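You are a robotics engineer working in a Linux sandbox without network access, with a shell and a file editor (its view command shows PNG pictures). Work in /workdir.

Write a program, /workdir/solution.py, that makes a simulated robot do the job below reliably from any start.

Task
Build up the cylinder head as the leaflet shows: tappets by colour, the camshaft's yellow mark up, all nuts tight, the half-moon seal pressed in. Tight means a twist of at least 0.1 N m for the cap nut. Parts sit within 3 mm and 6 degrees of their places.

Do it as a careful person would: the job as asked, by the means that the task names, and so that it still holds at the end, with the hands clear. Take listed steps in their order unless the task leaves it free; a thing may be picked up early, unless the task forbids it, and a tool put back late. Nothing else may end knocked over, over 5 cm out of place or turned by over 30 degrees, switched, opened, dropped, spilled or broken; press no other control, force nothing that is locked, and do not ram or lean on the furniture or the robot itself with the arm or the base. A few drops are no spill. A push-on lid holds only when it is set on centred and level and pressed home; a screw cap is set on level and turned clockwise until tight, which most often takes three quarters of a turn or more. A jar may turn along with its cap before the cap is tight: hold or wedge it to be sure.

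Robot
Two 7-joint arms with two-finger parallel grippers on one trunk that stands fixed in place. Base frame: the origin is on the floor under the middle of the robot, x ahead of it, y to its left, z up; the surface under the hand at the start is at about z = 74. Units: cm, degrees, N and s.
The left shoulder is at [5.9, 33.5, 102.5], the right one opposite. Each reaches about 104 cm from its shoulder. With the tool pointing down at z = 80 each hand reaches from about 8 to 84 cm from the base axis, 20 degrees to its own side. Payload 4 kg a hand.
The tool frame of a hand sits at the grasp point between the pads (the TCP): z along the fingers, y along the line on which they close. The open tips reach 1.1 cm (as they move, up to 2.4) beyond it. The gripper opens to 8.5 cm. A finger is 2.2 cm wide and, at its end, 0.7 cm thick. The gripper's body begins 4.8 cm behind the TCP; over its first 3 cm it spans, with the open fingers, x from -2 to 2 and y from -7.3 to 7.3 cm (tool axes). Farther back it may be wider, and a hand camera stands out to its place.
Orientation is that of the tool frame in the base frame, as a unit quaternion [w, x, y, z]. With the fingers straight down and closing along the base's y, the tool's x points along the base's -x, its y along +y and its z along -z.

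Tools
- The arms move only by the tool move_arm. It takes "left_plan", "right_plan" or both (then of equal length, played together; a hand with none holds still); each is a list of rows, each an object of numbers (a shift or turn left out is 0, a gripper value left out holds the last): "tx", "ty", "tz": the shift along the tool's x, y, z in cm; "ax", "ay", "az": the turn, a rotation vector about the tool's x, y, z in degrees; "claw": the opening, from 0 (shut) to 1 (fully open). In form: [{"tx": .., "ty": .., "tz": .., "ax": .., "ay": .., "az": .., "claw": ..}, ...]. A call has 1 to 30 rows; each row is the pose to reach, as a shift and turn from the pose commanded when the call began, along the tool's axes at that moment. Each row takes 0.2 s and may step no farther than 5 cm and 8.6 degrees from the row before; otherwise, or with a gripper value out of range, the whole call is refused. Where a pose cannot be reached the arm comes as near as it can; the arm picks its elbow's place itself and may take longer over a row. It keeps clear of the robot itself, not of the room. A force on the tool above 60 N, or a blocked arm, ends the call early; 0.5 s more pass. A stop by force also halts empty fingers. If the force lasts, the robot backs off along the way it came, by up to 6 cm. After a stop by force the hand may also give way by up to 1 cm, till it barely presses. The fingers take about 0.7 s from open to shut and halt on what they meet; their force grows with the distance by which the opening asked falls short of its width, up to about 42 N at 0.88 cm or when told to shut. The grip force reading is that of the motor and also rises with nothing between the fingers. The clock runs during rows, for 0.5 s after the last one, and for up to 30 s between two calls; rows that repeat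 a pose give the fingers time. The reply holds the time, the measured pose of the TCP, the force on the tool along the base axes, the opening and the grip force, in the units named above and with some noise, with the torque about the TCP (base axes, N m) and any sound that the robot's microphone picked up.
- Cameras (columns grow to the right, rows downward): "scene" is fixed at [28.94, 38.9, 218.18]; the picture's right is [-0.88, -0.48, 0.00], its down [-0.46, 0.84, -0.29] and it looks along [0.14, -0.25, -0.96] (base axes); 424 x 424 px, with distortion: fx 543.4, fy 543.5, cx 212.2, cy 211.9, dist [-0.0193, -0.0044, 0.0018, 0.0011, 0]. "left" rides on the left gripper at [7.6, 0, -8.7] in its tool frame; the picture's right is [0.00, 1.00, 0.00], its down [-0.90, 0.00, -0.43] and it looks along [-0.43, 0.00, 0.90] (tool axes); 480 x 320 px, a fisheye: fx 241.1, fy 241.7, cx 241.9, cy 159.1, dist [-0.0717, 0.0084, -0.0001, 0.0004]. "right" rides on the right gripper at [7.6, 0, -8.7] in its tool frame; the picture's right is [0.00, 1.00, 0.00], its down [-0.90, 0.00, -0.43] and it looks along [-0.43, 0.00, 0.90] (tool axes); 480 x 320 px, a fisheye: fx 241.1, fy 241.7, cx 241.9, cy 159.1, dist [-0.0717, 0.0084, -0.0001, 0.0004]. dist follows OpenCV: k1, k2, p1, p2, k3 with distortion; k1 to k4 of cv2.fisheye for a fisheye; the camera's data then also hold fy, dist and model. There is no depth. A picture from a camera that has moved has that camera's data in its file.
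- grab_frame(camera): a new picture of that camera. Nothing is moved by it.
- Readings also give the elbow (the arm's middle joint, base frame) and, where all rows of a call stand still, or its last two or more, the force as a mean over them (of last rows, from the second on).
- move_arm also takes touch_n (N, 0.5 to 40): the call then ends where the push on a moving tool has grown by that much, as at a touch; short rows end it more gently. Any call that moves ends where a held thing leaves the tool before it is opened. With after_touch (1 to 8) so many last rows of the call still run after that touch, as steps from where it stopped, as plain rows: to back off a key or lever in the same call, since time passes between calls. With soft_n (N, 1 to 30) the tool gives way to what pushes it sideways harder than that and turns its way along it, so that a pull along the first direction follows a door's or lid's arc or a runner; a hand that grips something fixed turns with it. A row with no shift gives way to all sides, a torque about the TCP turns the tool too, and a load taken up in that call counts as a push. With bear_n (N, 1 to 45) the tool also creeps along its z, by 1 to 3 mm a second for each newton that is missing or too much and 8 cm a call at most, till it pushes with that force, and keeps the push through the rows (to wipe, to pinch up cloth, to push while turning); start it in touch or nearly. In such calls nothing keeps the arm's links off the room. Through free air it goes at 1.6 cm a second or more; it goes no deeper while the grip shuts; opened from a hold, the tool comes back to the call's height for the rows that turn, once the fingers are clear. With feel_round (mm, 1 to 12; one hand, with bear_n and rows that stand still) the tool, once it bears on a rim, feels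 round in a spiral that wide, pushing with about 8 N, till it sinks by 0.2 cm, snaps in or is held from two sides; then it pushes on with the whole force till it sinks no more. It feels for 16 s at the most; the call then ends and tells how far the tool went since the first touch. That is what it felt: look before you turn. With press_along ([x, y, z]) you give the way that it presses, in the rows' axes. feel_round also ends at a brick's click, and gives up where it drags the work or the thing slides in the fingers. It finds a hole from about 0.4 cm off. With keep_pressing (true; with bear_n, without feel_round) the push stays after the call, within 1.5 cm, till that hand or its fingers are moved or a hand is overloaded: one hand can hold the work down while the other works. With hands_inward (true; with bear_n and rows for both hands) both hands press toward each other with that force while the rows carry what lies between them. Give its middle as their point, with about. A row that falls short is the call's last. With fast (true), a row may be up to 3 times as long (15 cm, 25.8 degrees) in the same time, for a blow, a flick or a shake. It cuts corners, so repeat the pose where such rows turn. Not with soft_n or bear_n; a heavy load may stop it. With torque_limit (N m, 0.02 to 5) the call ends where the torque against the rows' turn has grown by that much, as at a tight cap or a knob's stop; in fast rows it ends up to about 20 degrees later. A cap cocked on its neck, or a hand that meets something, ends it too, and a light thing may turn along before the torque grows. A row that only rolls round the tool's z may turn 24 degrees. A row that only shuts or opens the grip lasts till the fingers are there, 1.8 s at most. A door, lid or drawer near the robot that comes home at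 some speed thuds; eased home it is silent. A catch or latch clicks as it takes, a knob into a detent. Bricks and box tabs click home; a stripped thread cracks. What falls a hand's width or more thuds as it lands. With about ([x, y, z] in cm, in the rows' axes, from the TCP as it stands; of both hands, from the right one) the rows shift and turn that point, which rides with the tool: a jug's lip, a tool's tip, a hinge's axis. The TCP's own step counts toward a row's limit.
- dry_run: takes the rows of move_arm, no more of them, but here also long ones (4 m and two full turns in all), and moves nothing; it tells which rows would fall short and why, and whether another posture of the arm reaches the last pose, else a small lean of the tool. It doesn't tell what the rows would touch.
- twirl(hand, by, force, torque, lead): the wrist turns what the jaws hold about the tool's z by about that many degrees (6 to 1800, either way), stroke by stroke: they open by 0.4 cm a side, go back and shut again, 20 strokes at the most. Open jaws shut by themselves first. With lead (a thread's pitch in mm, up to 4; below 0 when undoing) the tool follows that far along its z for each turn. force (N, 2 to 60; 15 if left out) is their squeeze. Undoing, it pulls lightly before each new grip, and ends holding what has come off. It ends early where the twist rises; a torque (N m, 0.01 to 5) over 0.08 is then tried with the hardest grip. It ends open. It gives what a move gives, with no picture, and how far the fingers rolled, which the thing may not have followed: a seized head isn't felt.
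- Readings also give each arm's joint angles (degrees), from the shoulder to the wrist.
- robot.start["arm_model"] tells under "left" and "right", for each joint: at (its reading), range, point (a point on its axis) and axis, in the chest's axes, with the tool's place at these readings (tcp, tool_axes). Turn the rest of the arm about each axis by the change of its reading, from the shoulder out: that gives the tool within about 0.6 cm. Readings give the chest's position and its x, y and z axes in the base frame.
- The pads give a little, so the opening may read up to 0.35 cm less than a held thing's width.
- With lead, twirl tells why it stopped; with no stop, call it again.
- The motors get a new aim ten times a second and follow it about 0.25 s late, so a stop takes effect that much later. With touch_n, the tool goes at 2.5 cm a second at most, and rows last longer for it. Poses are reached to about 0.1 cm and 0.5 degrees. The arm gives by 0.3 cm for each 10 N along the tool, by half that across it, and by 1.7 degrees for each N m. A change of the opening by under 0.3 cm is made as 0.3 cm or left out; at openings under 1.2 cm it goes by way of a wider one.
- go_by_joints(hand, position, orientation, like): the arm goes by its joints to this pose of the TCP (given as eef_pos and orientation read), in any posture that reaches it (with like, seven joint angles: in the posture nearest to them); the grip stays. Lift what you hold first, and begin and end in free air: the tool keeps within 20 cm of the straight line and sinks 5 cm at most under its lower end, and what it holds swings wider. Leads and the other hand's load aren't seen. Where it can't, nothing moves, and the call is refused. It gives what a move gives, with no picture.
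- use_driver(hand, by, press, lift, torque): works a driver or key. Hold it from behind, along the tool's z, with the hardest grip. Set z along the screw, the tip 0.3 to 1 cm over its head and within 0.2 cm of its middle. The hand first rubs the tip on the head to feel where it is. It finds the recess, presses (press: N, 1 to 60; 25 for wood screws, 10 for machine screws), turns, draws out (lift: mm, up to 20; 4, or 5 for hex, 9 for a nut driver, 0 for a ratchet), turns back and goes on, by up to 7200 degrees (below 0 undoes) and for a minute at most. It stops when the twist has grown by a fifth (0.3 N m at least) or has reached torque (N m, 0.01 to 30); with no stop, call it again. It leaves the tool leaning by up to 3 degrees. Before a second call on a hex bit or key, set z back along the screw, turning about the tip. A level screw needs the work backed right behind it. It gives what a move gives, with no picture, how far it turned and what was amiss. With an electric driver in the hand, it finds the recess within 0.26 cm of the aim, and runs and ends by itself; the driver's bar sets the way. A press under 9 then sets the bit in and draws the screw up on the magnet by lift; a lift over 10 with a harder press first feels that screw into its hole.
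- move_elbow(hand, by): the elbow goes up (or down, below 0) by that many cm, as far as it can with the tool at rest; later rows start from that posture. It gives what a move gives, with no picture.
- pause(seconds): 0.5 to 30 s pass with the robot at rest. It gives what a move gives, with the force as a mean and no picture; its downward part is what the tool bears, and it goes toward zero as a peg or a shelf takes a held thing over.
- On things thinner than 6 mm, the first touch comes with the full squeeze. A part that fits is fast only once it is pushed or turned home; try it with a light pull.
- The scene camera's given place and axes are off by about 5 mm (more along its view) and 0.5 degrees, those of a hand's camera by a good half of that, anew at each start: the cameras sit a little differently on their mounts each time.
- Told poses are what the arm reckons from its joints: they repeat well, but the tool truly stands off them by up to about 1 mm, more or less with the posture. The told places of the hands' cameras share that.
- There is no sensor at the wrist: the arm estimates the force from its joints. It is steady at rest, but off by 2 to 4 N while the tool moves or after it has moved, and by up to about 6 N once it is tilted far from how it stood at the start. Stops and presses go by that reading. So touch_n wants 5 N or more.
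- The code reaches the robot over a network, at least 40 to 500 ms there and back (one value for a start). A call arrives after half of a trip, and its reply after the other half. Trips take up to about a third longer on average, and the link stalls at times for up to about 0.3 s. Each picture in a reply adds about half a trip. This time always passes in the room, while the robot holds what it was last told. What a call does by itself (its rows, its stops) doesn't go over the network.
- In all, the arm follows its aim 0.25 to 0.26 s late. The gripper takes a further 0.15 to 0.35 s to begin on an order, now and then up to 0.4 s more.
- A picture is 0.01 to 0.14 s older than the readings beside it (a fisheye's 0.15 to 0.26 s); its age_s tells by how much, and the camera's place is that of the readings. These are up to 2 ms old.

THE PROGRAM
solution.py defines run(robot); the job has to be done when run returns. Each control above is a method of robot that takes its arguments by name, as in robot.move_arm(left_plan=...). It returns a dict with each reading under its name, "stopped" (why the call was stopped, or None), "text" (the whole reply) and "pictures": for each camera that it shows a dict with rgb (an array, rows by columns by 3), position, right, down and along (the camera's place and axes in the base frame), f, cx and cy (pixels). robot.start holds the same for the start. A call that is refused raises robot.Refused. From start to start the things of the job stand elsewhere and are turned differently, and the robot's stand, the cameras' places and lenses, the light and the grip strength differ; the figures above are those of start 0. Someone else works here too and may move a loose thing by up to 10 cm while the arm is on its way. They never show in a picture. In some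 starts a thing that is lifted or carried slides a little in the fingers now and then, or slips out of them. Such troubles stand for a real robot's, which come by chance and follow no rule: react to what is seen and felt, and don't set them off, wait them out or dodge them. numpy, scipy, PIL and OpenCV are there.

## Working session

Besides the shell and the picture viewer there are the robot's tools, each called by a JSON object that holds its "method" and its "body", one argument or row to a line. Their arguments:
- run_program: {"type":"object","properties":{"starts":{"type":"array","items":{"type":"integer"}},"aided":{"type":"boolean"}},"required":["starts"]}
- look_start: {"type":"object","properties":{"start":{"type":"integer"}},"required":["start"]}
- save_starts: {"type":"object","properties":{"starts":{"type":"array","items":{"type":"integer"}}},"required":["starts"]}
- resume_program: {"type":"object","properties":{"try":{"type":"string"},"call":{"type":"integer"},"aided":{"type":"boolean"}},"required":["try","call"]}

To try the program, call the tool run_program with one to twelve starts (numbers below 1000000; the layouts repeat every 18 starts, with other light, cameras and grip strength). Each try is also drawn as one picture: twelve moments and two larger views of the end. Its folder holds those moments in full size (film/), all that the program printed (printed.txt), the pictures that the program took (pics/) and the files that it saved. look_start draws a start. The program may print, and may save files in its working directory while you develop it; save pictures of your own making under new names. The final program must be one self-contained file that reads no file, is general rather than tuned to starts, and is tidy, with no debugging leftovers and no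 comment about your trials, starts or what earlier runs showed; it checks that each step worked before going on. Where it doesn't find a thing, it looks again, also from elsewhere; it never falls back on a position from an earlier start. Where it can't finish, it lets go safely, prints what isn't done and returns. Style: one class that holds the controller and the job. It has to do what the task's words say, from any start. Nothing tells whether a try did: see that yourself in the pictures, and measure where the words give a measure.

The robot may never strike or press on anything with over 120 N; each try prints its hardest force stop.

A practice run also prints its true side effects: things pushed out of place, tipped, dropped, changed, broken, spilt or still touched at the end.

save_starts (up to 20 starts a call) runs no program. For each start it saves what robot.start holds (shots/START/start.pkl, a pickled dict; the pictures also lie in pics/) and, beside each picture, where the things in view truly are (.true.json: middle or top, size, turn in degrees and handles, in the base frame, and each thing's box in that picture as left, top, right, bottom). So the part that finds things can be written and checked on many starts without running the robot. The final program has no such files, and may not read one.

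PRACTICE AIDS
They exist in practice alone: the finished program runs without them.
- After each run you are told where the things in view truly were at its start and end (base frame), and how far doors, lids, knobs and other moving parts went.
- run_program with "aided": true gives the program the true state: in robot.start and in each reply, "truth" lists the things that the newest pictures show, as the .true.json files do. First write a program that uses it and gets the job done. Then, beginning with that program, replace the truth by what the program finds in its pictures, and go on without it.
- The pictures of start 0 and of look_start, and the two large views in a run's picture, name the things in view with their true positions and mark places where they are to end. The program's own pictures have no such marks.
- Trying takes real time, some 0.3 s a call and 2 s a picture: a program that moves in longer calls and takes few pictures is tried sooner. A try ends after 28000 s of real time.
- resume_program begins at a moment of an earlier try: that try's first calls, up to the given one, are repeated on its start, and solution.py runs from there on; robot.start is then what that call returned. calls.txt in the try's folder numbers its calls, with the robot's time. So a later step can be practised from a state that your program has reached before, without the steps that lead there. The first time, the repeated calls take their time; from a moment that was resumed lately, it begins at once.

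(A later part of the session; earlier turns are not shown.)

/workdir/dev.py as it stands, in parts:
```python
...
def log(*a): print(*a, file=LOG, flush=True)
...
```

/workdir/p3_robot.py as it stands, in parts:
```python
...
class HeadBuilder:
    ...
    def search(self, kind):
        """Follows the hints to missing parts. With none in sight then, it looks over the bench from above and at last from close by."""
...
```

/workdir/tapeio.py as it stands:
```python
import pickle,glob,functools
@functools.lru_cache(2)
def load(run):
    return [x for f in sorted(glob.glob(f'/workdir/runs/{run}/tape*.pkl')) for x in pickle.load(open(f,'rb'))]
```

{"method": "run_program", "body": {
  "starts": [29,14,1,2,7,8,9,10,13,17],
  "aided": true
}}

```text
start 29: the program ran to its end; ended at 2650 s after 1672 calls; force stops 0; side effects: none; picture: runs/021_start29/film.png
truly, at the start (base frame, cm): inlet tappet middle [68.1, 14.0, 76.1], turned -98.0 degrees; exhaust tappet middle [44.1, 18.4, 75.3], turned -165.0 degrees; inlet tappet middle [51.4, 0.9, 75.3], turned -58.0 degrees; exhaust tappet middle [68.9, 19.4, 76.1], turned -98.0 degrees; inlet tappet middle [83.9, -2.8, 75.3], turned 32.0 degrees; exhaust tappet middle [61.8, 14.6, 76.1], turned -96.0 degrees; camshaft middle [38.9, -23.6, 75.9], turned -89.0 degrees; bearing cap middle [37.5, -48.3, 75.0], turned 4.0 degrees; bearing cap middle [58.6, -63.4, 75.0], turned 153.0 degrees; cap nut middle [64.9, -37.5, 74.7], turned 78.0 degrees; cap nut middle [57.4, -38.2, 74.7], turned -51.0 degrees; cap nut middle [50.7, -40.6, 74.7], turned -1.0 degrees; cap nut middle [61.4, -43.1, 74.7], turned -83.0 degrees; cap nut middle [50.2, -48.7, 74.7], turned 71.0 degrees; cap nut middle [45.4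, -53.5, 74.7], turned 104.0 degrees; half-moon seal middle [56.9, -52.1, 74.9], turned 37.0 degrees
truly, at the end (base frame, cm): inlet tappet middle [60.7, -15.2, 81.4], turned -16.0 degrees; exhaust tappet middle [58.7, -29.1, 81.4], turned -137.0 degrees; inlet tappet middle [59.5, -23.9, 81.4], turned 22.0 degrees; exhaust tappet middle [61.3, -11.6, 81.4], turned -41.0 degrees; inlet tappet middle [62.0, -6.5, 81.4], turned -133.0 degrees; exhaust tappet middle [60.0, -20.3, 81.4], turned -117.0 degrees; bearing cap middle [61.7, -9.1, 85.2], turned 82.0 degrees; bearing cap middle [60.4, -17.8, 85.2], turned 81.0 degrees; bearing cap middle [59.1, -26.4, 85.2], turned 82.0 degrees; cap nut middle [64.1, -9.4, 87.6], turned 113.0 degrees; cap nut middle [59.1, -8.7, 87.6], turned -5.0 degrees; cap nut middle [57.9, -17.4, 87.6], turned -73.0 degrees; cap nut middle [56.6, -26.1, 87.6], turned 98.0 degrees; cap nut middle [62.8, -18.1, 87.6], turned 46.0 degrees; cap nut middle [61.6, -26.8, 87.6], turned 157.0 degrees; half-moon seal middle [58.1, -33.2, 83.2], turned -100.0 degrees
Not done: camshaft (the part was not found).

start 14: the program ran to its end; ended at 3562 s after 2382 calls; force stops 0; side effects: none; picture: runs/021_start14/film.png
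truly, at the start (base frame, cm): inlet tappet middle [52.9, 21.8, 76.1], turned -78.0 degrees; exhaust tappet middle [45.5, 25.9, 76.1], turned -78.0 degrees; inlet tappet middle [54.6, 7.2, 75.3], turned -145.0 degrees; exhaust tappet middle [58.8, 30.8, 75.3], turned -177.0 degrees; inlet tappet middle [62.9, 14.7, 75.3], turned -45.0 degrees; exhaust tappet middle [46.6, 20.5, 76.1], turned -78.0 degrees; camshaft middle [40.4, -11.8, 77.4], turned -78.0 degrees; bearing cap middle [57.6, -60.0, 75.0], turned -32.0 degrees; bearing cap middle [79.5, -41.4, 75.0], turned 113.0 degrees; bearing cap middle [68.1, -6.6, 75.0], turned 13.0 degrees; cap nut middle [45.2, -32.0, 74.7], turned 47.0 degrees; cap nut middle [49.0, -35.5, 74.7], turned -20.0 degrees; cap nut middle [56.4, -40.9, 74.7], turned 56.0 degrees; cap nut middle [71.6, -37.6, 74.7], turned 129.0 degrees; cap nut middle [64.8, -42.2, 74.7], turned 18.0 degrees; half-moon seal middle [62.1, -50.9, 75.9], turned -78.0 degrees
truly, at the end (base frame, cm): inlet tappet middle [56.0, -8.1, 81.4], turned -146.0 degrees; exhaust tappet middle [57.1, -13.2, 81.4], turned -60.0 degrees; inlet tappet middle [54.1, 0.5, 81.4], turned 130.0 degrees; exhaust tappet middle [55.2, -4.6, 81.4], turned 52.0 degrees; inlet tappet middle [57.8, -16.7, 81.4], turned -6.0 degrees; exhaust tappet middle [58.9, -21.8, 81.4], turned -40.0 degrees; camshaft middle [42.7, -11.4, 77.1], turned -90.0 degrees; bearing cap middle [58.4, -19.3, 85.2], turned 102.0 degrees; bearing cap middle [56.5, -10.6, 85.2], turned -78.0 degrees; bearing cap middle [54.7, -2.0, 85.2], turned -78.0 degrees; cap nut middle [54.1, -11.2, 87.6], turned -125.0 degrees; cap nut middle [52.2, -2.6, 87.6], turned 3.0 degrees; cap nut middle [60.8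, -18.7, 87.6], turned -75.0 degrees; cap nut middle [55.9, -19.8, 87.6], turned 45.0 degrees; cap nut middle [59.0, -10.1, 87.6], turned 114.0 degrees; cap nut middle [57.1, -1.5, 87.6], turned -58.0 degrees
Not done: camshaft (no grip was found for the camshaft).

start 1: the program ran to its end; ended at 2807 s after 1658 calls; force stops 0; side effects: none; picture: runs/021_start1/film.png
truly, at the start (base frame, cm): inlet tappet middle [49.1, 33.1, 76.1], turned -80.0 degrees; exhaust tappet middle [41.8, 37.4, 76.1], turned -80.0 degrees; inlet tappet middle [43.8, 26.5, 76.1], turned -80.0 degrees; exhaust tappet middle [65.8, 28.8, 75.3], turned -137.0 degrees; inlet tappet middle [52.7, 20.1, 75.3], turned 24.0 degrees; exhaust tappet middle [42.8, 32.0, 76.1], turned -80.0 degrees; camshaft middle [35.6, -0.1, 77.4], turned -80.0 degrees; bearing cap middle [76.4, -38.3, 75.0], turned 103.0 degrees; bearing cap middle [44.9, -44.9, 75.0], turned 106.0 degrees; bearing cap middle [54.8, -20.0, 75.0], turned 18.0 degrees; cap nut middle [58.9, -16.7, 74.7], turned -157.0 degrees; cap nut middle [40.5, -24.4, 74.7], turned -129.0 degrees; cap nut middle [50.0, -25.2, 74.7], turned -67.0 degrees; cap nut middle [47.2, -32.7, 74.7], turned 105.0 degrees; cap nut middle [42.3, -32.8, 74.7], turned -89.0 degrees; cap nut middle [53.8, -34.6, 74.7], turned -147.0 degrees
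truly, at the end (base frame, cm): exhaust tappet middle [50.6, 6.6, 81.4], turned -143.0 degrees; exhaust tappet middle [53.8, -10.7, 81.4], turned 140.0 degrees; exhaust tappet middle [52.2, -2.0, 81.4], turned 88.0 degrees; camshaft middle [51.3, 2.7, 84.2], turned -80.0 degrees; bearing cap middle [53.3, -8.1, 85.2], turned -80.0 degrees; bearing cap middle [60.0, -10.3, 84.1], turned -80.0 degrees; bearing cap middle [51.8, 0.5, 85.2], turned 101.0 degrees; cap nut middle [52.6, 9.7, 87.6], turned -167.0 degrees; cap nut middle [49.3, 0.1, 87.6], turned 128.0 degrees; cap nut middle [50.8, -8.6, 87.6], turned -121.0 degrees; cap nut middle [55.7, -7.7, 87.6], turned -122.0 degrees; cap nut middle [54.2, 1.0, 87.6], turned -115.0 degrees; cap nut middle [47.7, 8.8, 87.6], turned -45.0 degrees; half-moon seal middle [54.5, -14.8, 83.2], turned -78.0 degrees
Not done: bearing cap 3 (the part was not found).

start 2: the program ran to its end; ended at 4101 s after 2490 calls; force stops 0; side effects: none; picture: runs/021_start2/film.png
truly, at the start (base frame, cm): inlet tappet middle [86.7, 22.5, 75.3], turned -53.0 degrees; exhaust tappet middle [63.7, 45.4, 75.3], turned -32.0 degrees; inlet tappet middle [63.1, 23.3, 76.1], turned -98.0 degrees; exhaust tappet middle [85.8, 41.2, 75.3], turned 84.0 degrees; inlet tappet middle [69.4, 22.4, 76.1], turned -98.0 degrees; exhaust tappet middle [63.9, 28.5, 76.1], turned -95.0 degrees; camshaft middle [47.1, 0.4, 77.4], turned -98.0 degrees; bearing cap middle [67.0, -26.0, 75.0], turned -90.0 degrees; bearing cap middle [69.1, -37.8, 75.0], turned 7.0 degrees; bearing cap middle [38.9, -38.3, 75.0], turned -7.0 degrees; cap nut middle [58.6, -21.7, 74.7], turned -95.0 degrees; cap nut middle [43.1, -22.6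, 74.7], turned 117.0 degrees; cap nut middle [60.8, -29.8, 74.7], turned -131.0 degrees; cap nut middle [48.1, -20.8, 74.7], turned 105.0 degrees; cap nut middle [48.9, -37.0, 74.7], turned -141.0 degrees; cap nut middle [50.3, -45.4, 74.7], turned -90.0 degrees
truly, at the end (base frame, cm): inlet tappet middle [63.0, -1.3, 81.4], turned 104.0 degrees; exhaust tappet middle [61.1, -15.2, 81.4], turned -106.0 degrees; exhaust tappet middle [60.1, 7.7, 83.1], turned 103.0 degrees; exhaust tappet middle [62.3, -6.5, 81.4], turned 98.0 degrees; camshaft middle [62.9, -1.7, 84.2], turned -98.0 degrees; bearing cap middle [63.8, 4.8, 85.2], turned 82.0 degrees; bearing cap middle [61.4, -12.7, 85.2], turned 83.0 degrees; bearing cap middle [58.0, -16.8, 84.3], turned 82.0 degrees; cap nut middle [60.2, -3.6, 87.6], turned -1.0 degrees; cap nut middle [56.9, -12.4, 82.6], turned -149.0 degrees; cap nut middle [59.0, -12.3, 87.6], turned 52.0 degrees; cap nut middle [65.1, -4.2, 87.6], turned -4.0 degrees; cap nut middle [60.7, -18.4, 83.4], turned 132.0 degrees; cap nut middle [66.3, 4.5, 87.6], turned -116.0 degrees; half-moon seal middle [56.9, -26.9, 74.9], turned -132.0 degrees; cylinder head leaflet middle [91.9, -15.3, 87.3], turned -88.0 degrees
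^^^^^^^^^^^^^^
  File "solution.py", line 1120, in play
    self.reading = self.robot.move_arm(**{hand + "_plan": rows}, **options)
                   ~~~~~~~~~~~~~~~~~~~^^^^^^^^^^^^^^^^^^^^^^^^^^^^^^^^^^^^^
  File "solution.py", line 1959, in call
    if time.time() - s.t0 > BUDGET: raise TimeoutError('budget')
                                    ^^^^^^^^^^^^^^^^^^^^^^^^^^^^
TimeoutError: budget

start 7: the program ran to its end; ended at 4024 s after 2478 calls; force stops 0; side effects: ch nut5 on the floor; ch seal is still touched; picture: runs/021_start7/film.png
truly, at the start (base frame, cm): inlet tappet middle [49.3, 41.8, 76.1], turned -87.0 degrees; exhaust tappet middle [32.1, 50.5, 75.3], turned -92.0 degrees; inlet tappet middle [43.2, 35.9, 76.1], turned -87.0 degrees; exhaust tappet middle [55.3, 54.2, 75.3], turned 118.0 degrees; inlet tappet middle [49.6, 36.3, 76.1], turned -87.0 degrees; exhaust tappet middle [42.9, 41.7, 76.1], turned -89.0 degrees; camshaft middle [31.6, 10.5, 77.4], turned -87.0 degrees; bearing cap middle [71.5, -25.6, 75.0], turned -104.0 degrees; bearing cap middle [66.2, -7.7, 75.0], turned -155.0 degrees; bearing cap middle [31.9, -18.7, 75.0], turned 156.0 degrees; cap nut middle [35.4, -11.9, 74.7], turned -25.0 degrees; cap nut middle [46.9, -9.6, 74.7], turned -64.0 degrees; cap nut middle [48.2, -16.5, 74.7], turned 115.0 degrees; cap nut middle [51.5, -22.6, 74.7], turned -100.0 degrees; cap nut middle [43.6, -21.9, 74.7], turned -97.0 degrees; cap nut middle [36.5, -26.9, 74.7], turned 132.0 degrees
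truly, at the end (base frame, cm): exhaust tappet middle [48.3, -2.2, 81.4], turned 147.0 degrees; exhaust tappet middle [47.4, 15.3, 81.4], turned -24.0 degrees; camshaft middle [47.6, 11.4, 84.2], turned -87.0 degrees; bearing cap middle [49.9, -4.4, 83.9], turned -178.0 degrees; bearing cap middle [48.1, 0.4, 85.2], turned -87.0 degrees; bearing cap middle [47.7, 9.1, 85.2], turned -87.0 degrees; cap nut middle [50.2, 9.3, 87.6], turned -106.0 degrees; cap nut middle [44.8, 17.8, 87.6], turned -157.0 degrees; cap nut middle [45.2, 9.0, 87.6], turned -42.0 degrees; cap nut middle [50.6, 0.5, 87.6], turned -52.0 degrees; cap nut middle [45.6, 0.2, 87.6], turned 70.0 degrees; half-moon seal middle [53.7, -16.6, 85.2], turned -165.0 degrees; cylinder head leaflet middle [80.0, 9.5, 87.3], turned -85.0 degrees
^^^^^^^^^^^^^^
  File "solution.py", line 1120, in play
    self.reading = self.robot.move_arm(**{hand + "_plan": rows}, **options)
                   ~~~~~~~~~~~~~~~~~~~^^^^^^^^^^^^^^^^^^^^^^^^^^^^^^^^^^^^^
  File "solution.py", line 1959, in call
    if time.time() - s.t0 > BUDGET: raise TimeoutError('budget')
                                    ^^^^^^^^^^^^^^^^^^^^^^^^^^^^
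TimeoutError: budget

start 8: the program ran to its end; ended at 3424 s after 1674 calls; force stops 0; side effects: none; picture: runs/021_start8/film.png
truly, at the start (base frame, cm): inlet tappet middle [52.4, 46.4, 76.1], turned -77.0 degrees; exhaust tappet middle [29.2, 43.8, 75.3], turned 27.0 degrees; inlet tappet middle [53.9, 32.0, 75.3], turned 70.0 degrees; exhaust tappet middle [51.2, 51.7, 76.1], turned -77.0 degrees; inlet tappet middle [62.8, 43.7, 75.3], turned 38.0 degrees; exhaust tappet middle [46.4, 45.1, 76.1], turned -56.0 degrees; camshaft middle [40.2, 12.6, 77.4], turned -77.0 degrees; bearing cap middle [59.5, -36.0, 75.0], turned -1.0 degrees; bearing cap middle [65.1, -10.1, 75.0], turned -35.0 degrees; bearing cap middle [42.1, -14.7, 75.0], turned 125.0 degrees; cap nut middle [67.9, -3.4, 74.7], turned 3.0 degrees; cap nut middle [49.8, -12.5, 74.7], turned -69.0 degrees; cap nut middle [48.1, -8.5, 74.7], turned -107.0 degrees; cap nut middle [57.2, -13.0, 74.7], turned -30.0 degrees; cap nut middle [79.1, -20.5, 74.7], turned -33.0 degrees; cap nut middle [56.3, -5.7, 74.7], turned -115.0 degrees
truly, at the end (base frame, cm): inlet tappet middle [53.9, 25.1, 81.4], turned 157.0 degrees; exhaust tappet middle [58.8, 2.8, 81.4], turned -173.0 degrees; inlet tappet middle [55.7, 16.5, 81.4], turned -61.0 degrees; exhaust tappet middle [55.0, 20.0, 81.4], turned -146.0 degrees; camshaft middle [55.8, 16.2, 84.2], turned -77.0 degrees; bearing cap middle [54.4, 22.6, 85.2], turned 102.0 degrees; bearing cap middle [58.3, 5.4, 85.2], turned -78.0 degrees; bearing cap middle [53.5, 9.1, 84.1], turned -168.0 degrees; cap nut middle [67.9, -3.4, 74.7], turned 3.0 degrees; cap nut middle [56.0, 2.8, 82.5], turned 30.0 degrees;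 cap nut middle [51.7, 13.5, 82.5], turned -33.0 degrees; cap nut middle [58.7, 14.5, 87.6], turned -49.0 degrees; cap nut middle [79.1, -20.5, 74.7], turned -33.0 degrees; cap nut middle [56.3, -5.7, 74.7], turned -115.0 degrees; half-moon seal middle [62.2, -26.2, 75.9], turned -77.0 degrees; cylinder head leaflet middle [81.6, 18.7, 87.3], turned -91.0 degrees
^^^^^^^^^^^^^^
  File "solution.py", line 1120, in play
    self.reading = self.robot.move_arm(**{hand + "_plan": rows}, **options)
                   ~~~~~~~~~~~~~~~~~~~^^^^^^^^^^^^^^^^^^^^^^^^^^^^^^^^^^^^^
  File "solution.py", line 1959, in call
    if time.time() - s.t0 > BUDGET: raise TimeoutError('budget')
                                    ^^^^^^^^^^^^^^^^^^^^^^^^^^^^
TimeoutError: budget

start 9: the program ran to its end; ended at 4589 s after 2463 calls; force stops 0; side effects: none; picture: runs/021_start9/film.png
truly, at the start (base frame, cm): inlet tappet middle [64.7, 16.8, 76.1], turned -100.0 degrees; exhaust tappet middle [49.6, 22.6, 75.3], turned 104.0 degrees; inlet tappet middle [57.4, 12.5, 76.1], turned -100.0 degrees; exhaust tappet middle [65.7, 22.2, 76.1], turned -100.0 degrees; inlet tappet middle [63.7, 11.4, 76.1], turned -100.0 degrees; exhaust tappet middle [58.5, 18.0, 76.1], turned -104.0 degrees; camshaft middle [40.5, -9.6, 77.4], turned -100.0 degrees; bearing cap middle [67.9, -24.8, 75.0], turned 163.0 degrees; bearing cap middle [38.4, -39.5, 75.0], turned 84.0 degrees; bearing cap middle [63.0, -42.4, 75.0], turned 11.0 degrees; cap nut middle [55.2, -33.3, 74.7], turned -69.0 degrees; cap nut middle [45.7, -31.8, 74.7], turned 1.0 degrees; cap nut middle [42.3, -35.9, 74.7], turned 88.0 degrees; cap nut middle [50.9, -36.7, 74.7], turned -31.0 degrees; cap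 nut middle [49.3, -41.8, 74.7], turned -102.0 degrees; cap nut middle [45.3, -42.7, 74.7], turned 152.0 degrees
truly, at the end (base frame, cm): inlet tappet middle [57.8, -3.4, 81.4], turned 27.0 degrees; inlet tappet middle [54.7, -20.7, 81.4], turned -58.0 degrees; camshaft middle [56.2, -12.4, 84.2], turned -100.0 degrees; bearing cap middle [55.8, -14.5, 85.2], turned -100.0 degrees; bearing cap middle [54.3, -23.3, 85.2], turned -100.0 degrees; bearing cap middle [55.8, -28.2, 84.3], turned 80.0 degrees; cap nut middle [55.2, -33.3, 74.7], turned -69.0 degrees; cap nut middle [45.7, -31.8, 74.7], turned 1.0 degrees; cap nut middle [42.3, -35.9, 74.7], turned 88.0 degrees; cap nut middle [50.9, -36.7, 74.7], turned -31.0 degrees; cap nut middle [49.3, -41.8, 74.7], turned -102.0 degrees; cap nut middle [45.3, -42.7, 74.7], turned 152.0 degrees; half-moon seal middle [35.0, -57.2, 74.9], turned 46.0 degrees
^^^^^^^^^^^^^^
  File "solution.py", line 1120, in play
    self.reading = self.robot.move_arm(**{hand + "_plan": rows}, **options)
                   ~~~~~~~~~~~~~~~~~~~^^^^^^^^^^^^^^^^^^^^^^^^^^^^^^^^^^^^^
  File "solution.py", line 1959, in call
    if time.time() - s.t0 > BUDGET: raise TimeoutError('budget')
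                                    ^^^^^^^^^^^^^^^^^^^^^^^^^^^^
TimeoutError: budget

start 10: the program ran to its end; ended at 3283 s after 1689 calls; force stops 0; side effects: ch cap2 is still touched; picture: runs/021_start10/film.png
truly, at the start (base frame, cm): inlet tappet middle [79.2, 34.3, 75.3], turned -13.0 degrees; exhaust tappet middle [67.8, 40.8, 76.1], turned -101.0 degrees; inlet tappet middle [65.7, 30.1, 76.1], turned -101.0 degrees; exhaust tappet middle [91.8, 37.4, 75.3], turned -168.0 degrees; inlet tappet middle [79.9, 24.0, 75.3], turned -44.0 degrees; exhaust tappet middle [66.7, 35.5, 76.1], turned -101.0 degrees; camshaft middle [48.2, 8.3, 77.4], turned -101.0 degrees; bearing cap middle [44.8, -12.5, 75.0], turned 71.0 degrees; bearing cap middle [64.5, -24.4, 75.0], turned -2.0 degrees; bearing cap middle [46.0, -42.4, 75.0], turned 126.0 degrees; cap nut middle [55.5, -18.5, 74.7], turned -79.0 degrees; cap nut middle [51.9, -16.3, 74.7], turned 177.0 degrees; cap nut middle [57.5, -22.7, 74.7], turned 72.0 degrees; cap nut middle [47.3, -19.1, 74.7], turned -103.0 degrees; cap nut middle [60.8, -17.0, 74.7], turned -58.0 degrees; cap nut middle [41.5, -26.3, 74.7], turned -117.0 degrees
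truly, at the end (base frame, cm): inlet tappet middle [62.3, -3.1, 81.4], turned -164.0 degrees; exhaust tappet middle [61.2, -8.2, 81.4], turned -145.0 degrees; camshaft middle [63.9, 5.1, 84.2], turned -101.0 degrees; bearing cap middle [69.8, 11.4, 84.6], turned 169.0 degrees; bearing cap middle [64.3, 10.6, 89.5], turned -102.0 degrees; bearing cap middle [46.0, -42.4, 75.0], turned 126.0 degrees; cap nut middle [55.5, -18.5, 74.7], turned -79.0 degrees; cap nut middle [51.9, -16.3, 74.7], turned 177.0 degrees; cap nut middle [57.5, -22.7, 74.7], turned 72.0 degrees; cap nut middle [47.3, -19.1, 74.7], turned -103.0 degrees; cap nut middle [60.8, -17.0, 74.7], turned -58.0 degrees; cap nut middle [41.5, -26.3, 74.7], turned -117.0 degrees; half-moon seal middle [50.4, -28.4, 74.9], turned 176.0 degrees; cylinder head leaflet middle [92.5, -4.5, 87.3], turned -88.0 degrees
^^^^^^^^^^^^^^
  File "solution.py", line 1120, in play
    self.reading = self.robot.move_arm(**{hand + "_plan": rows}, **options)
                   ~~~~~~~~~~~~~~~~~~~^^^^^^^^^^^^^^^^^^^^^^^^^^^^^^^^^^^^^
  File "solution.py", line 1959, in call
    if time.time() - s.t0 > BUDGET: raise TimeoutError('budget')
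                                    ^^^^^^^^^^^^^^^^^^^^^^^^^^^^
TimeoutError: budget

start 13: the program ran to its end; ended at 2980 s after 1742 calls; force stops 0; side effects: none; picture: runs/021_start13/film.png
truly, at the start (base frame, cm): inlet tappet middle [69.4, 25.9, 75.3], turned 123.0 degrees; exhaust tappet middle [44.0, 33.3, 75.3], turned -46.0 degrees; inlet tappet middle [54.5, 21.1, 76.1], turned -95.0 degrees; exhaust tappet middle [65.7, 42.4, 75.3], turned -143.0 degrees; inlet tappet middle [60.9, 20.6, 76.1], turned -95.0 degrees; exhaust tappet middle [54.9, 26.6, 76.1], turned -95.0 degrees; camshaft middle [39.8, -2.6, 77.4], turned -95.0 degrees; bearing cap middle [70.9, -12.3, 75.0], turned 142.0 degrees; bearing cap middle [71.1, -42.5, 75.0], turned 18.0 degrees; bearing cap middle [37.1, -43.4, 75.0], turned -115.0 degrees; cap nut middle [41.6, -24.9, 74.7], turned 179.0 degrees; cap nut middle [38.3, -32.2, 74.7], turned 24.0 degrees; cap nut middle [45.1, -27.6, 74.7], turned -71.0 degrees; cap nut middle [55.6, -31.5, 74.7], turned 98.0 degrees; half-moon seal middle [55.0, -55.8, 74.9], turned -153.0 degrees
truly, at the end (base frame, cm): exhaust tappet middle [54.7, -17.4, 81.4], turned -36.0 degrees; camshaft middle [55.7, -4.0, 84.2], turned -94.0 degrees; bearing cap middle [55.6, -6.1, 85.2], turned -95.0 degrees; bearing cap middle [57.0, -17.1, 85.0], turned 174.0 degrees; bearing cap middle [56.3, 2.7, 85.2], turned 86.0 degrees; cap nut middle [58.8, 2.5, 87.6], turned 125.0 degrees; cap nut middle [58.1, -6.3, 87.6], turned 178.0 degrees; cap nut middle [53.8, 2.9, 87.6], turned 68.0 degrees; cap nut middle [57.4, -15.0, 87.6], turned 109.0 degrees; cap nut middle [53.1, -5.9, 87.6], turned -120.0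 degrees; cap nut middle [52.6, -19.3, 82.6], turned 86.0 degrees; half-moon seal middle [54.4, -21.6, 83.2], turned -95.0 degrees
Not done: bearing cap 1 (the bearing cap 1 did not go into its place).
Not done: nut 1 (the nut 1 can't be gripped where it lies).

start 17: the program ran to its end; ended at 3878 s after 2260 calls; force stops 0; side effects: ch nut2 is still touched; picture: runs/021_start17/film.png
truly, at the start (base frame, cm): inlet tappet middle [71.4, 31.8, 76.1], turned -99.0 degrees; exhaust tappet middle [58.1, 36.6, 75.3], turned 76.0 degrees; inlet tappet middle [64.2, 27.3, 76.1], turned -99.0 degrees; exhaust tappet middle [70.5, 47.0, 75.3], turned 23.0 degrees; inlet tappet middle [77.2, 17.8, 75.3], turned 104.0 degrees; exhaust tappet middle [65.1, 33.0, 76.1], turned -94.0 degrees; camshaft middle [47.6, 4.9, 77.4], turned -99.0 degrees; bearing cap middle [76.3, -5.0, 75.0], turned 64.0 degrees; bearing cap middle [68.0, -19.5, 75.0], turned -124.0 degrees; bearing cap middle [74.3, -32.1, 75.0], turned -125.0 degrees; cap nut middle [54.0, -20.7, 74.7], turned -123.0 degrees; cap nut middle [48.7, -16.8, 74.7], turned 133.0 degrees; cap nut middle [60.7, -20.8, 74.7], turned -111.0 degrees; cap nut middle [38.5, -16.7, 74.7], turned -133.0 degrees; cap nut middle [62.8, -29.8, 74.7], turned 41.0 degrees; cap nut middle [40.8, -24.3, 74.7], turned -13.0 degrees
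truly, at the end (base frame, cm): inlet tappet middle [63.5, 2.8, 81.4], turned -11.0 degrees; exhaust tappet middle [61.3, -11.1, 81.4], turned 72.0 degrees; inlet tappet middle [62.1, -5.9, 81.4], turned -121.0 degrees; camshaft middle [63.4, 2.3, 84.2], turned -99.0 degrees; bearing cap middle [64.5, 8.8, 85.2], turned -99.0 degrees; bearing cap middle [61.8, -8.5, 85.2], turned 81.0 degrees; bearing cap middle [63.1, 0.1, 85.2], turned 80.0 degrees; cap nut middle [54.0, -20.7, 74.7], turned -123.0 degrees; cap nut middle [49.7, -17.9, 79.7], turned 108.0 degrees; cap nut middle [60.7, -20.8, 74.7], turned -111.0 degrees; cap nut middle [38.5, -16.7, 74.7], turned -133.0 degrees; cap nut middle [62.8, -29.8, 74.7], turned 41.0 degrees; cap nut middle [40.8, -24.3, 74.7], turned -13.0 degrees; half-moon seal middle [68.4, -40.9, 74.9], turned 173.0 degrees
^^^^^^^^^^^^^^
  File "solution.py", line 1120, in play
    self.reading = self.robot.move_arm(**{hand + "_plan": rows}, **options)
                   ~~~~~~~~~~~~~~~~~~~^^^^^^^^^^^^^^^^^^^^^^^^^^^^^^^^^^^^^
  File "solution.py", line 1959, in call
    if time.time() - s.t0 > BUDGET: raise TimeoutError('budget')
                                    ^^^^^^^^^^^^^^^^^^^^^^^^^^^^
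TimeoutError: budget
```

```bash
cd /workdir; df -h . | tail -1; cat > ds.py <<'E'
import glob,re,sys
kinds=sys.argv[2] if len(sys.argv)>2 else ''
for d in sorted(glob.glob(f'runs/{sys.argv[1]}_start*')):
    L=open(d+'/log.txt').read().split('\n'); cur=None
    for l in L+['[0-0 t0] fit [END] RAISED budget']:
        m=re.search(r'#(\d+) NOTE drop (.*) \[',l)
        if m: cur=dict(n=int(m[1]),name=m[2],tr=[],M=[],man='')
        if not cur: continue
        m=re.search(r'TRUTH (.*)',l)
        if m: cur['tr'].append(m[1].replace('.0,',',').replace('[[[','[').replace(']]',']').replace('[[','['))
        m=re.search(r'MISHAP (?:TROUBLE )?(.*)',l)
        if m and m[1]!='dropped': cur['M'].append(next((c for w,c in (('squarely','G'),('slipped','S'),('slid','s'),('not found','NF'),('go into','I'),("can't",'X'),('no grip','N'),('no longer','W'),('under','U'),('short','F'),('stopped','B')) if w in m[1]),m[1]))
        m=re.search(r'approach .*manner=(\w+)',l)
        if m: cur['man']+={'direct':'D','indirect':'i','cramped':'c','drag':'g','by':'f'}[m[1]]
        m=re.search(r'-(\d+) t\d+\] fit \[(.*?)\] (-> None|RAISED (Trouble|Time|budget))',l)
        if m or len(cur['M'])>=11:
            if re.search(kinds,cur['name']): print(d.split('start')[1],cur['n'],cur['name'].split(' in')[0][-8:],'OK' if m and 'None' in m[3] else 'BUD' if m and m[4]!='Trouble' else 'FAIL',m and int(m[1])-cur['n'],cur['man'],','.join(cur['M']),(cur['tr'] or [''])[0][:130])
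            cur=None
E
for k in tappet camshaft 'cap' nut seal; do python3 ds.py 021 $k; done
```

```text
/dev/vda        252G   12G   70G  14% /
1 142 d tappet OK 81 iD  [17.8,-2.8,75.3],-88,0] [17.6,-2.8,75.3],-7,0,0,0.46]
1 263 d tappet OK 282 gggggfciD the red tappet in bore 5 could not be brought [18,0.6,75.3],-115,90] [18.1,0.7,75.4],66,90,0,0.33]
1 561 e tappet OK 197 ciiiD G [13.3,2.6,83.1],-86,180] [13.3,2.6,83.1],-5,-180,0,0.36]
10 161 d tappet OK 44 D  [19.5,-1.4,75.3],-158,0] [19.3,-1.4,75.3],8,0,0,0.52]
10 281 e tappet OK 212 iiD  [35.7,-1,76.7],33,180] None
10 526 d tappet OK 133 ciD  [13.8,-1.4,83.3],-105,99] [13.8,-1.4,83.1],-97,90,0,0.32]
13 163 d tappet OK 81 iD  [17.9,2.3,75.3],163,0] [17.9,2.3,75.3],-10,0,0,0.47]
13 285 d tappet OK 111 ciD  [18.3,0.9,75.4],86,90] [18.4,0.9,75.4],86,90,0,0.36]
13 411 e tappet OK 68 D  [20.6,5.1,75.3],63,0] [20.7,5.2,75.3],6,0,0,0.51]
14 214 d tappet OK 64 D  [18.5,-5.6,75.3],-55,0] [18.3,-5.7,75.3],-9,0,0,0.55]
14 320 d tappet OK 134 ciD  [14,10,75.4],-145,90] [13.9,9.9,75.4],34,90,0,0.3]
14 488 e tappet OK 42 D  [15.6,5.5,85.5],-173,0] [15.5,5.5,85.5],9,0,0,0.44]
17 217 d tappet OK 113 ciD  [18.4,-4.7,75.4],-32,90] [18.3,-4.8,75.4],-30,90,0,0.29]
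17 389 d tappet OK 64 D  [17.8,7.1,75.3],-70,0] [17.8,7,75.3],3,0,0,0.57]
17 658 e tappet OK 258 ggffiiD G [12.6,4,83.1],-95,180] [12.6,4,83.1],-4,-180,0,0.33]
2 202 d tappet OK 63 D  [13.7,-11.1,75.3],-170,0] [13.6,-11.1,75.3],-8,0,0,0.49]
2 324 e tappet OK 210 iiD  [32.7,-1.9,76.7],106,180] None
2 567 d tappet FAIL None fffffffffff G,G,G,G,G,G,G,G,G,G,G [11.2,-4,83.1],103,90] [11.2,-3.9,83.1],-78,90,0,0.28]
29 159 d tappet OK 65 D  [17.6,-7.5,75.3],-78,0] [17.7,-7.5,75.3],-4,0,0,0.52]
29 306 d tappet OK 108 iDD U [18,-4.8,75.3],-104,0] [18.1,-4.7,75.3],-1,0,0,0.55]
29 448 e tappet OK 119 iD  [2.5,16.1,75.3],155,0] [2.7,8.8,74.9],-5,90,0,0.22]
7 141 d tappet OK 69 D  [19.5,-1.8,75.3],-59,0] [19.5,-1.8,75.3],-1,0,0,0.45]
7 250 d tappet OK 63 D  [24.6,4.7,76.7],59,0] [24.6,4.8,76.7],6,0,0,0.48]
7 329 e tappet OK 68 D  [19,-1.9,75.3],176,0] [18.8,-1.8,75.3],4,0,0,0.48]
8 188 e tappet OK 136 iiD  [21.2,11.1,75.3],-29,180] [21.3,11.1,75.3],8,180,0,0.43]
8 384 e tappet OK 60 D  [21,13,75.3],22,0] [21,12.9,75.3],19,0,0,0.51]
8 477 d tappet OK 192 ciiiD S [3.5,-3.8,83.1],154,180] [3.5,-3.8,83.1],-6,180,0,0.31]
9 195 d tappet OK 63 D  [17.4,-8.2,75.3],-86,0] [17.5,-8.1,75.3],11,0,0,0.55]
9 300 d tappet OK 373 iiDiD G,S [33,-3.5,76.4],67,107] None
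9 688 e tappet FAIL 432 ccccc G,G,G,G,G [11.8,0,82.6],41,152] [11.8,0.1,82.5],-5,150,0,0.3]
1 781 camshaft OK 73 D  
10 682 camshaft FAIL 378 DDDDDD G,I,I,G,S 
13 502 camshaft OK 72 D  
14 552 camshaft FAIL None  N,N,N,N,N,N,N,N,N,N,N 
17 938 camshaft FAIL None D S,N,N,N,N,N,N,N,N,N,N 
2 914 camshaft FAIL 138 DD I 
29 589 camshaft FAIL 60   
7 418 camshaft OK 334 DDDDDDDD G,G 
8 692 camshaft OK 73 D  
9 1143 camshaft OK 93 D  
1 872 ng cap 1 OK 83 iD  [-12.1,6.2,84.1],-80,0] None
10 1076 ng cap 3 BUD 613 iDDDDDDDDDD I,I,I,I,I,I,I,I,I [8.3,4.6,84.6],169,44] None
13 635 ng cap 1 OK 502 cccccDDDDDD G,G,S,S,S,I,I,I,I,I [-11,2.1,85.8],174,85] [-11,2.2,85.8],10,-90,-19,0.28]
13 1152 ng cap 3 OK 138 ciD  [-10.9,2.2,85.0],175,111],[-17.1,-19.1,74.9],-107,90] [-17.1,-19,74.9],164,-90,0,0.39]
14 1108 ng cap 1 OK 102 iD  [-21.4,1.3,74.9],-82,90] [-21.4,1.1,74.9],8,90,0,0.44]
14 1305 ng cap 3 OK 79 iD  [-18.2,10.8,75.0],15,0] [-18.1,10.7,75.0],106,0,0,0.42]
17 1526 ng cap 1 OK 62 iD  [-23.7,-16.1,75.0],-114,0] None
17 1815 ng cap 2 OK 86 iD  [-19.8,-11.3,75.3],-116,21] [-19.7,-11.3,75.3],154,-21,0,0.35]
2 1069 ng cap 1 OK 65 D  [-13.4,-3.1,84.3],82,91] [-13.3,-3.1,84.2],81,-90,-25,0.24]
29 666 ng cap 1 OK 208 cciiD G [-11.2,12.5,75.0],63,180] [-11.1,12.4,75.0],154,-180,0,0.43]
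29 969 ng cap 3 OK 134 ciD  [17.5,-14.1,74.9],-74,90] [17.5,-14,74.9],16,90,0,0.43]
7 768 ng cap 1 OK 107 D  [-14.4,0.3,84.7],-87,51] None
8 780 ng cap 2 FAIL None iDDDDDDDiiDDD I,I,I,I,I,I,I,S,I,I,I [-4.1,-3.5,84.1],-165,21] None
8 1528 ng cap 1 OK 63 iD  [-20.8,4.4,75.0],44,0],[-4.2,-3.8,84.1],-168,21] [-20.7,4.5,75.0],134,0,0,0.36]
9 1251 ng cap 1 OK 162 cDiD S,U [-14,1.3,84.0],-10,104] [-14,1.6,84.1],32,90,-8,0.23]
1 1154 nut 1 OK 60 D  [-24.6,-6.7,74.7],-69,0] [-24.6,-6.7,74.7],20,0,0,0.39]
1 1230 nut 2 OK 94 cD  [-17.3,-2.4,74.7],109,0] [-17.2,-2.3,74.7],15,0,0,0.43]
1 1340 nut 3 OK 140 ciD  [-5.1,-10.8,74.8],48,96] [-5.1,-10.8,74.9],50,90,0,0.42]
1 1520 nut 5 OK 60 D  [-20.3,-3.7,74.7],-124,0] [-20.4,-3.6,74.3],-16,180,0,0.42]
13 1305 nut 2 OK 77 iD  [-18.1,-6.8,74.7],34,0] [-18.1,-6.7,74.7],5,0,0,0.44]
13 1398 nut 1 FAIL 93 gg  [-13.6,-2.1,82.6],172,93] [-13.7,-2,82.7],0,90,0,0.29]
13 1531 nut 4 OK 62 D  [-19.8,-12.5,74.7],-177,0],[-13.4,-2,82.6],86,101] [-19.8,-12.4,74.7],26,0,0,0.38]
14 1400 nut 1 OK 61 D  [-15.6,-3.7,84.9],71,0] [-15.7,-3.8,84.9],38,0,0,0.43]
14 1477 nut 2 OK 43 D  [-25.6,-3.3,74.7],-34,0] None
14 1559 nut 3 OK 99 cD N [-25.8,-13.7,74.8],20,96],[-25.6,-3.3,74.7],-34,0] None
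2 1359 nut 1 OK 98 iD  [-19.8,7.4,74.8],39,101] [-19.8,7.4,74.9],-52,90,0,0.43]
2 1472 nut 2 FAIL 32   [-14.6,-0.2,83.6],142,35] None
2 1523 nut 4 OK 168 fffD G,G,G [-9.1,-4.5,82.6],-149,98],[-14.6,-0.2,83.6],142,35] [-9.2,-4.7,82.7],-15,90,0,0.22]
2 1769 nut 3 OK 241 DiD U [-32.6,11.3,74.8],134,96],[-9.1,-4.5,82.6],-149,98],[-14.6,-0.2,83.6],142,35] [-9,-4.6,82.5],167,67,0,0.23]
29 1119 nut 1 OK 93 cD  [-17.5,6.4,74.8],-49,8] [-17.5,6.5,74.7],52,0,0,0.34]
29 1227 nut 2 OK 93 cD  [-17,-1,74.7],137,0] [-17,-1,74.7],-17,0,0,0.44]
29 1362 nut 4 OK 61 D  [-25.6,-3.9,74.7],71,0] [-25.6,-3.8,74.7],40,0,0,0.41]
7 1074 nut 1 OK 154 ccD S [-24,-3.3,74.8],-47,96] [-24,-3.2,74.9],131,90,0,0.32]
7 1244 nut 2 OK 134 ciD  [-22,-3.3,74.8],3,101],[-11.6,-19.2,74.8],-14,100] [-22,-3.1,74.9],95,90,0,0.33]
7 1394 nut 3 OK 266 fffffffD G,G,G,G,G,G [-13,-4.9,82.5],-49,0],[-11.6,-19.2,74.8],-14,100] [-13,-4.7,82.5],-12,0,0,0.31]
7 1746 nut 5 OK 62 D  [-20.8,-5.6,74.7],-61,0],[-11.6,-19.2,74.8],-14,100] [-20.8,-5.6,74.7],32,0,0,0.29]
8 1608 nut 4 OK 42 D  [-10.9,-2.7,82.5],30,0] None
8 1666 nut 5 BUD 8   
13 1658 oon seal OK 82 iD  [-18.6,1,74.9],-100,8] [-18.7,1.1,75.0],171,0,0,0.39]
14 1839 oon seal OK 540 ciDDDDDDD W,I,I,I,I,I,I [] None
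29 1486 oon seal OK 183 iiD W [] None
```

```bash
cd /workdir && cat > cs.sh <<'E'
#!/bin/bash
# cs.sh run lines : camshaft story after its drop
sed -n '/NOTE drop camshaft/,/fit \[camshaft\] ->/p' /workdir/runs/$1/log.txt | grep -e MISHAP -e NOTE -e ' mark '  -e 'approach .*camshaft.*->' -e ' in \[' -e blocked | grep -v 'dropped$' | sed -e 's/   *#/#/' -e 's/camshaft //g; s/NOTE //; s/approach .camshaft. ->/A/' -e 's/ yaw=/ y/g; s/ roll=/ r/g; s/ pitch=/ p/g; s/ score=0/ s/g; s/ cost=.*//; s/ t[0-9]*\]/]/; s/\([0-9][0-9]\.[0-9]\)[0-9]/\1/g; s/MISHAP/M/' | cut -c1-120 | head -${2:-12}
E
for s in 10:26 14:4 17:9 2:22 29:8 7:36; do echo == $s; ./cs.sh 021_start${s%:*} ${s#*:}; done; cat > t15.py <<'E'
import tapeio,re,numpy as np,sys
for s in sys.argv[2:]:
    run=sys.argv[1]+'_start'+s; L=open(f'runs/{run}/log.txt').read(); n0=int(re.search(r'#(\d+) NOTE drop camshaft',L)[1])
    ox,oy,yaw=map(float,re.findall(r'fit_mount.*origin=\[([-\d.]+),([-\d.]+).*?yaw=([-\d.]+)',L)[-1]); c,si=np.cos(np.radians(yaw)),np.sin(np.radians(yaw))
    import pickle,os; last=None; out=[]
    for k in range(n0//150,n0//150+3):
        if not os.path.exists(f'runs/{run}/tape{k:02d}.pkl'): break
        for i,e in enumerate(pickle.load(open(f'runs/{run}/tape{k:02d}.pkl','rb'))):
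            if k*150+i<n0: continue
            for t in e[2].get('truth',[]):
                if t['name']=='camshaft' and e[0]=='grab_frame':
                    p=t['centre']; cur=(p,t['yaw']+180,t['tilt'])
                    if (last is None or np.linalg.norm(np.array(p)-last[0])>.3 or abs(cur[2]-last[2])>4) and len(out)<4: out.append(f"{k*150+i}:{cur} uv({-(p[0]-ox)*si+(p[1]-oy)*c:.1f},{(p[0]-ox)*c+(p[1]-oy)*si:.1f})"); last=cur
    print(s,round(yaw+90),*out)
E
python3 t15.py 021 1 10 13 14 17 2 29 7 8 9
```

```text
== 10:26
#682 drop [4.34,-12.8] 94.9
#721 shaft {[49.3,10.3,77.9] y84.3 p-1.41 s.27}
#730 close {[49.2,10.2,77.8] y84.3 p-2.55 s.4}
[721-731] A {left {[49.1,10.2,77.8] y84.4 p-2.55 s.27} grip(180,w2.2,c0.00) room=1.2
#737 met [0.21,0.02,0.83]
#737 M the was not gripped squarely
#777 shaft {[48.8,10.5,77.8] y82.6 p-3.12 s.28}
#786 close {[49.2,10.3,77.9] y83.0 p-3.52 s.43}
[777-787] A {left {[48.9,10.4,77.9] y83.2 p-3.52 s.28} grip(180,w2.2,c0.00) room=1.2
#807 blocked, felt round
#807 in [0.05,0.14,0.64] [-2.1,-0.7,3.3]
#807 blocked [0.05,0.14,0.64] [-2.1,-0.7,3.3]
#814 blocked, felt round
#814 in [0.06,0.14,0.63] [3.4,-2.2,-0.5]
#814 blocked [0.06,0.14,0.63] [3.4,-2.2,-0.5]
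#821 blocked, felt round
#821 in [-0.12,0.13,0.63] [-2.2,-1.7,-0.1]
#821 blocked [-0.12,0.13,0.63] [-2.2,-1.7,-0.1]
#828 blocked, felt round
#828 in [0.07,0.06,0.59] [-8.6,3.9,2.5]
#828 blocked [0.07,0.06,0.59] [-8.6,3.9,2.5]
#835 blocked, felt round
#835 in [0.23,0.06,0.58] [-3.6,0.2,1.6]
#835 blocked [0.23,0.06,0.58] [-3.6,0.2,1.6]
#836 M the did not go into its place
#853 close {[49.2,10.2,77.8] y83.3 p-2.84 s.39}
== 14:4
#552 drop [4.37,-12.6] 95.0
#590 shaft {[42.5,-9.29,76.9] y89.2 p-2.86 s.24}
#601 close {[42.5,-9.28,77.2] y90.0 p-2.86 s.39}
#601 M no grip was found for the camshaft
== 17:9
#938 drop [4.37,-12.7] 95.0
#977 shaft {[48.2,7.09,77.1] y79.1 p-1.72 s.26}
#986 close {[48.2,7.13,77.8] y80.6 p1.14 s.37}
[977-987] A {left {[47.9,7.17,77.8] y80.9 r12.0 p1.14 s.26} grip(180,w2.2,c0.00) room=1.2
#1007 blocked, felt round
#1007 in [-0.03,0.08,0.63] [1.6,-2.1,-5.4]
#1007 blocked [-0.03,0.08,0.63] [1.6,-2.1,-5.4]
#1014 blocked, felt round
#1014 in [-0.0,0.06,0.7] [1.3,-3.7,-2.2]
== 2:22
#914 drop [4.43,-12.8] 94.9
#953 shaft {[47.6,2.44,77.7] y82.0 p0.86 s.27}
#962 close {[47.5,2.38,77.8] y82.0 p1.43 s.39}
[953-963] A {left {[47.2,2.42,77.8] y82.5 r12.0 p1.43 s.27} grip(180,w2.2,c0.00) room=1.2
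#983 blocked, felt round
#983 in [-0.04,0.02,0.62] [-0.2,-1.4,-3.8]
#983 blocked [-0.04,0.02,0.62] [-0.2,-1.4,-3.8]
#990 blocked, felt round
#990 in [-0.04,0.09,0.63] [1.3,-1.9,-4.1]
#990 blocked [-0.04,0.09,0.63] [1.3,-1.9,-4.1]
#997 blocked, felt round
#997 in [0.04,0.1,0.6] [-9.6,4.9,3.2]
#997 blocked [0.04,0.1,0.6] [-9.6,4.9,3.2]
#1004 blocked, felt round
#1004 in [0.1,0.04,0.57] [-0.7,-1.5,-3.7]
#1004 blocked [0.1,0.04,0.57] [-0.7,-1.5,-3.7]
#1011 blocked, felt round
#1011 in [-0.03,0.16,0.55] [-0.4,-2.4,-3.9]
#1011 blocked [-0.03,0.16,0.55] [-0.4,-2.4,-3.9]
#1012 M the did not go into its place
#1028 close {[47.1,2.33,77.4] y82.3 p-0.17 s.4}
[1019-1028] A {left {[47.2,2.31,77.4] y82.6 r12.0 s.27} grip(180,w2.2,c0.00) room=1.2
== 29:8
#589 drop [-5.3,-17.7] 94.9
#627 shaft {[71.0,-77.0,88.5] y-24.2 p-8.19 s.14}
#627 shaft {[57.5,-89.2,89.8] y172.6 p6.81 s.11}
#650 shaft {[64.3,-35.4,85.2] y162.5 p-9.86 s.11}
#650 shaft {[64.3,-35.4,85.2] y162.5 p-9.86 s.11}
#650 M TROUBLE the part was not found
#666 drop bearing cap 1 [-8.77,0.04] 91.1
#716 opening 0.0 2.1
== 7:36
#418 drop [4.36,-12.5] 94.9
#457 shaft {[31.4,12.6,78.0] y92.8 p0.86 s.22}
#466 close {[31.7,12.5,77.5] y92.5 p0.29 s.39}
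[457-467] A {left {[31.5,12.5,77.4] y92.5 s.22} grip(180,w2.2,c0.00) room=1.2
#487 blocked, felt round
#487 in [0.11,0.12,0.43] [-1.4,-1.3,-3.8]
#493 mark {roll=108.0 shift=-0.12 s.14} 0.42
[493-493] A {left {[47.5,13.3,84.2] y92.9 r20.0} grip(180,w2.2,c0.00) room=0.17
#502 opening 2.83 2.2
#508 opening 2.88 2.2
#524 in [0.02,0.04,0.12] [-1.2,-1.4,-2.3]
#530 mark {roll=102.0 shift=-0.17 s.18} 0.45
[530-530] A {left {[47.5,13.3,84.2] y92.9 r20.0} grip(180,w2.2,c0.00) room=0.17
#539 opening 2.92 2.2
#545 opening 2.83 2.2
#561 in [0.06,-0.0,0.25] [-1.1,-1.0,-4.2]
#567 mark {roll=105.0 shift=-0.1 s.17} 0.4
[567-567] A {left {[47.5,13.3,84.2] y92.9 r20.0} grip(180,w2.2,c0.00) room=0.17
#586 in [0.06,-0.0,0.09] [-0.5,-1.0,-4.1]
#592 mark {roll=111.0 shift=-0.05 s.23} 0.39
[592-592] A {left {[47.5,13.4,84.2] y92.9 r20.0} grip(180,w2.2,c0.00) room=0.17
#611 in [0.04,0.07,0.07] [-0.3,-0.4,-4.0]
#617 mark {roll=83.0 shift=-0.1 s.37} 0.44
[617-617] A {left {[47.5,13.3,84.2] y92.9 r20.0} grip(180,w2.2,c0.00) room=0.17
#623 met [0.55,0.0,1.83]
#623 M the was not gripped squarely
#663 shaft {[47.3,13.4,84.5] y93.3 p-2.9 s.31}
#672 close {[47.3,13.3,84.5] y92.5 p-1.18 s.38}
[663-673] A {left {[47.5,13.3,84.5] y92.8 r12.0 p-1.18 s.31} grip(180,w2.2,c0.00) room=0.65
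#679 met [0.34,0.02,1.65]
#679 M the was not gripped squarely
#719 shaft {[47.6,13.4,84.3] y92.3 p-1.34 s.32}
#728 close {[47.6,13.4,84.4] y92.3 p-1.17 s.39}
[719-728] A {left {[47.4,13.4,84.4] y92.4 r12.0 p-1.17 s.32} grip(180,w2.2,c0.00) room=0.59
#747 in [0.01,0.08,0.38] [-1.4,-1.3,-4.7]
#753 mark {roll=1.0 shift=-0.02 s.26} 0.46
1 100 785:([35.5, 0.1, 77.4], 100.0, 50) uv(2.5,-16.1) 838:([35.5, 0.0, 77.4], 100.0, 3) uv(2.4,-16.1) 842:([51.4, 2.7, 91.4], 100.0, 15) uv(2.2,0.1) 846:([51.3, 2.7, 86.4], 100.0, 15) uv(2.2,-0.0)
10 79 686:([48.9, 8.2, 77.9], 85.0, 159) uv(2.3,-15.3) 799:([63.9, 5.1, 91.2], 79.0, 159) uv(2.2,0.0) 803:([63.9, 5.1, 86.1], 79.0, 159) uv(2.2,0.0) 817:([63.8, 5.0, 86.5], 77.0, 158) uv(2.1,-0.0)
13 86 505:([41.4, -1.6, 77.2], 102.0, 32) uv(3.3,-14.5) 562:([55.8, -3.9, 91.5], 86.0, 19) uv(2.2,0.0) 566:([55.7, -3.9, 86.5], 86.0, 19) uv(2.1,-0.1) 574:([55.7, -3.9, 84.2], 85.0, 1) uv(2.1,-0.1)
14 102 555:([42.7, -11.4, 77.1], 90.0, 62) uv(2.2,-13.6)
17 81 942:([47.6, 4.9, 77.4], 81.0, 90) uv(2.2,-16.0) 999:([63.4, 2.2, 91.0], 81.0, 78) uv(2.0,0.0) 1003:([63.4, 2.2, 86.0], 81.0, 78) uv(2.0,0.0) 1024:([63.2, 1.9, 85.6], 81.0, 78) uv(1.7,-0.1)
2 82 918:([47.1, 0.3, 77.4], 82.0, 90) uv(2.1,-15.9) 975:([62.9, -1.9, 91.2], 82.0, 77) uv(2.1,0.0) 979:([62.9, -1.7, 86.0], 82.0, 77) uv(2.3,0.0) 1000:([62.9, -2.1, 86.2], 83.0, 77) uv(1.9,0.1)
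29 82 592:([19.6, -9.1, 6.0], 277.0, 2) uv(2.7,-41.5)
7 93 422:([31.6, 10.5, 77.4], 93.0, 157) uv(2.2,-16.0) 479:([47.6, 11.3, 91.4], 93.0, 157) uv(2.2,-0.0) 483:([47.6, 11.4, 86.4], 93.0, 157) uv(2.3,-0.0) 492:([47.6, 11.4, 84.2], 93.0, 117) uv(2.3,-0.0)
8 103 696:([40.2, 12.6, 77.4], 103.0, 45) uv(2.1,-16.0) 753:([55.9, 16.2, 91.5], 103.0, 33) uv(2.2,0.1) 757:([55.8, 16.1, 86.4], 103.0, 33) uv(2.1,0.0) 765:([55.8, 16.1, 84.2], 103.0, 2) uv(2.1,0.0)
9 80 1146:([40.5, -9.3, 77.4], 80.0, 23) uv(2.6,-16.0) 1200:([40.5, -9.4, 77.4], 80.0, 29) uv(2.5,-16.0) 1216:([56.2, -12.5, 91.4], 80.0, 20) uv(2.2,0.0) 1220:([56.2, -12.5, 86.4], 80.0, 21) uv(2.2,0.0)
```

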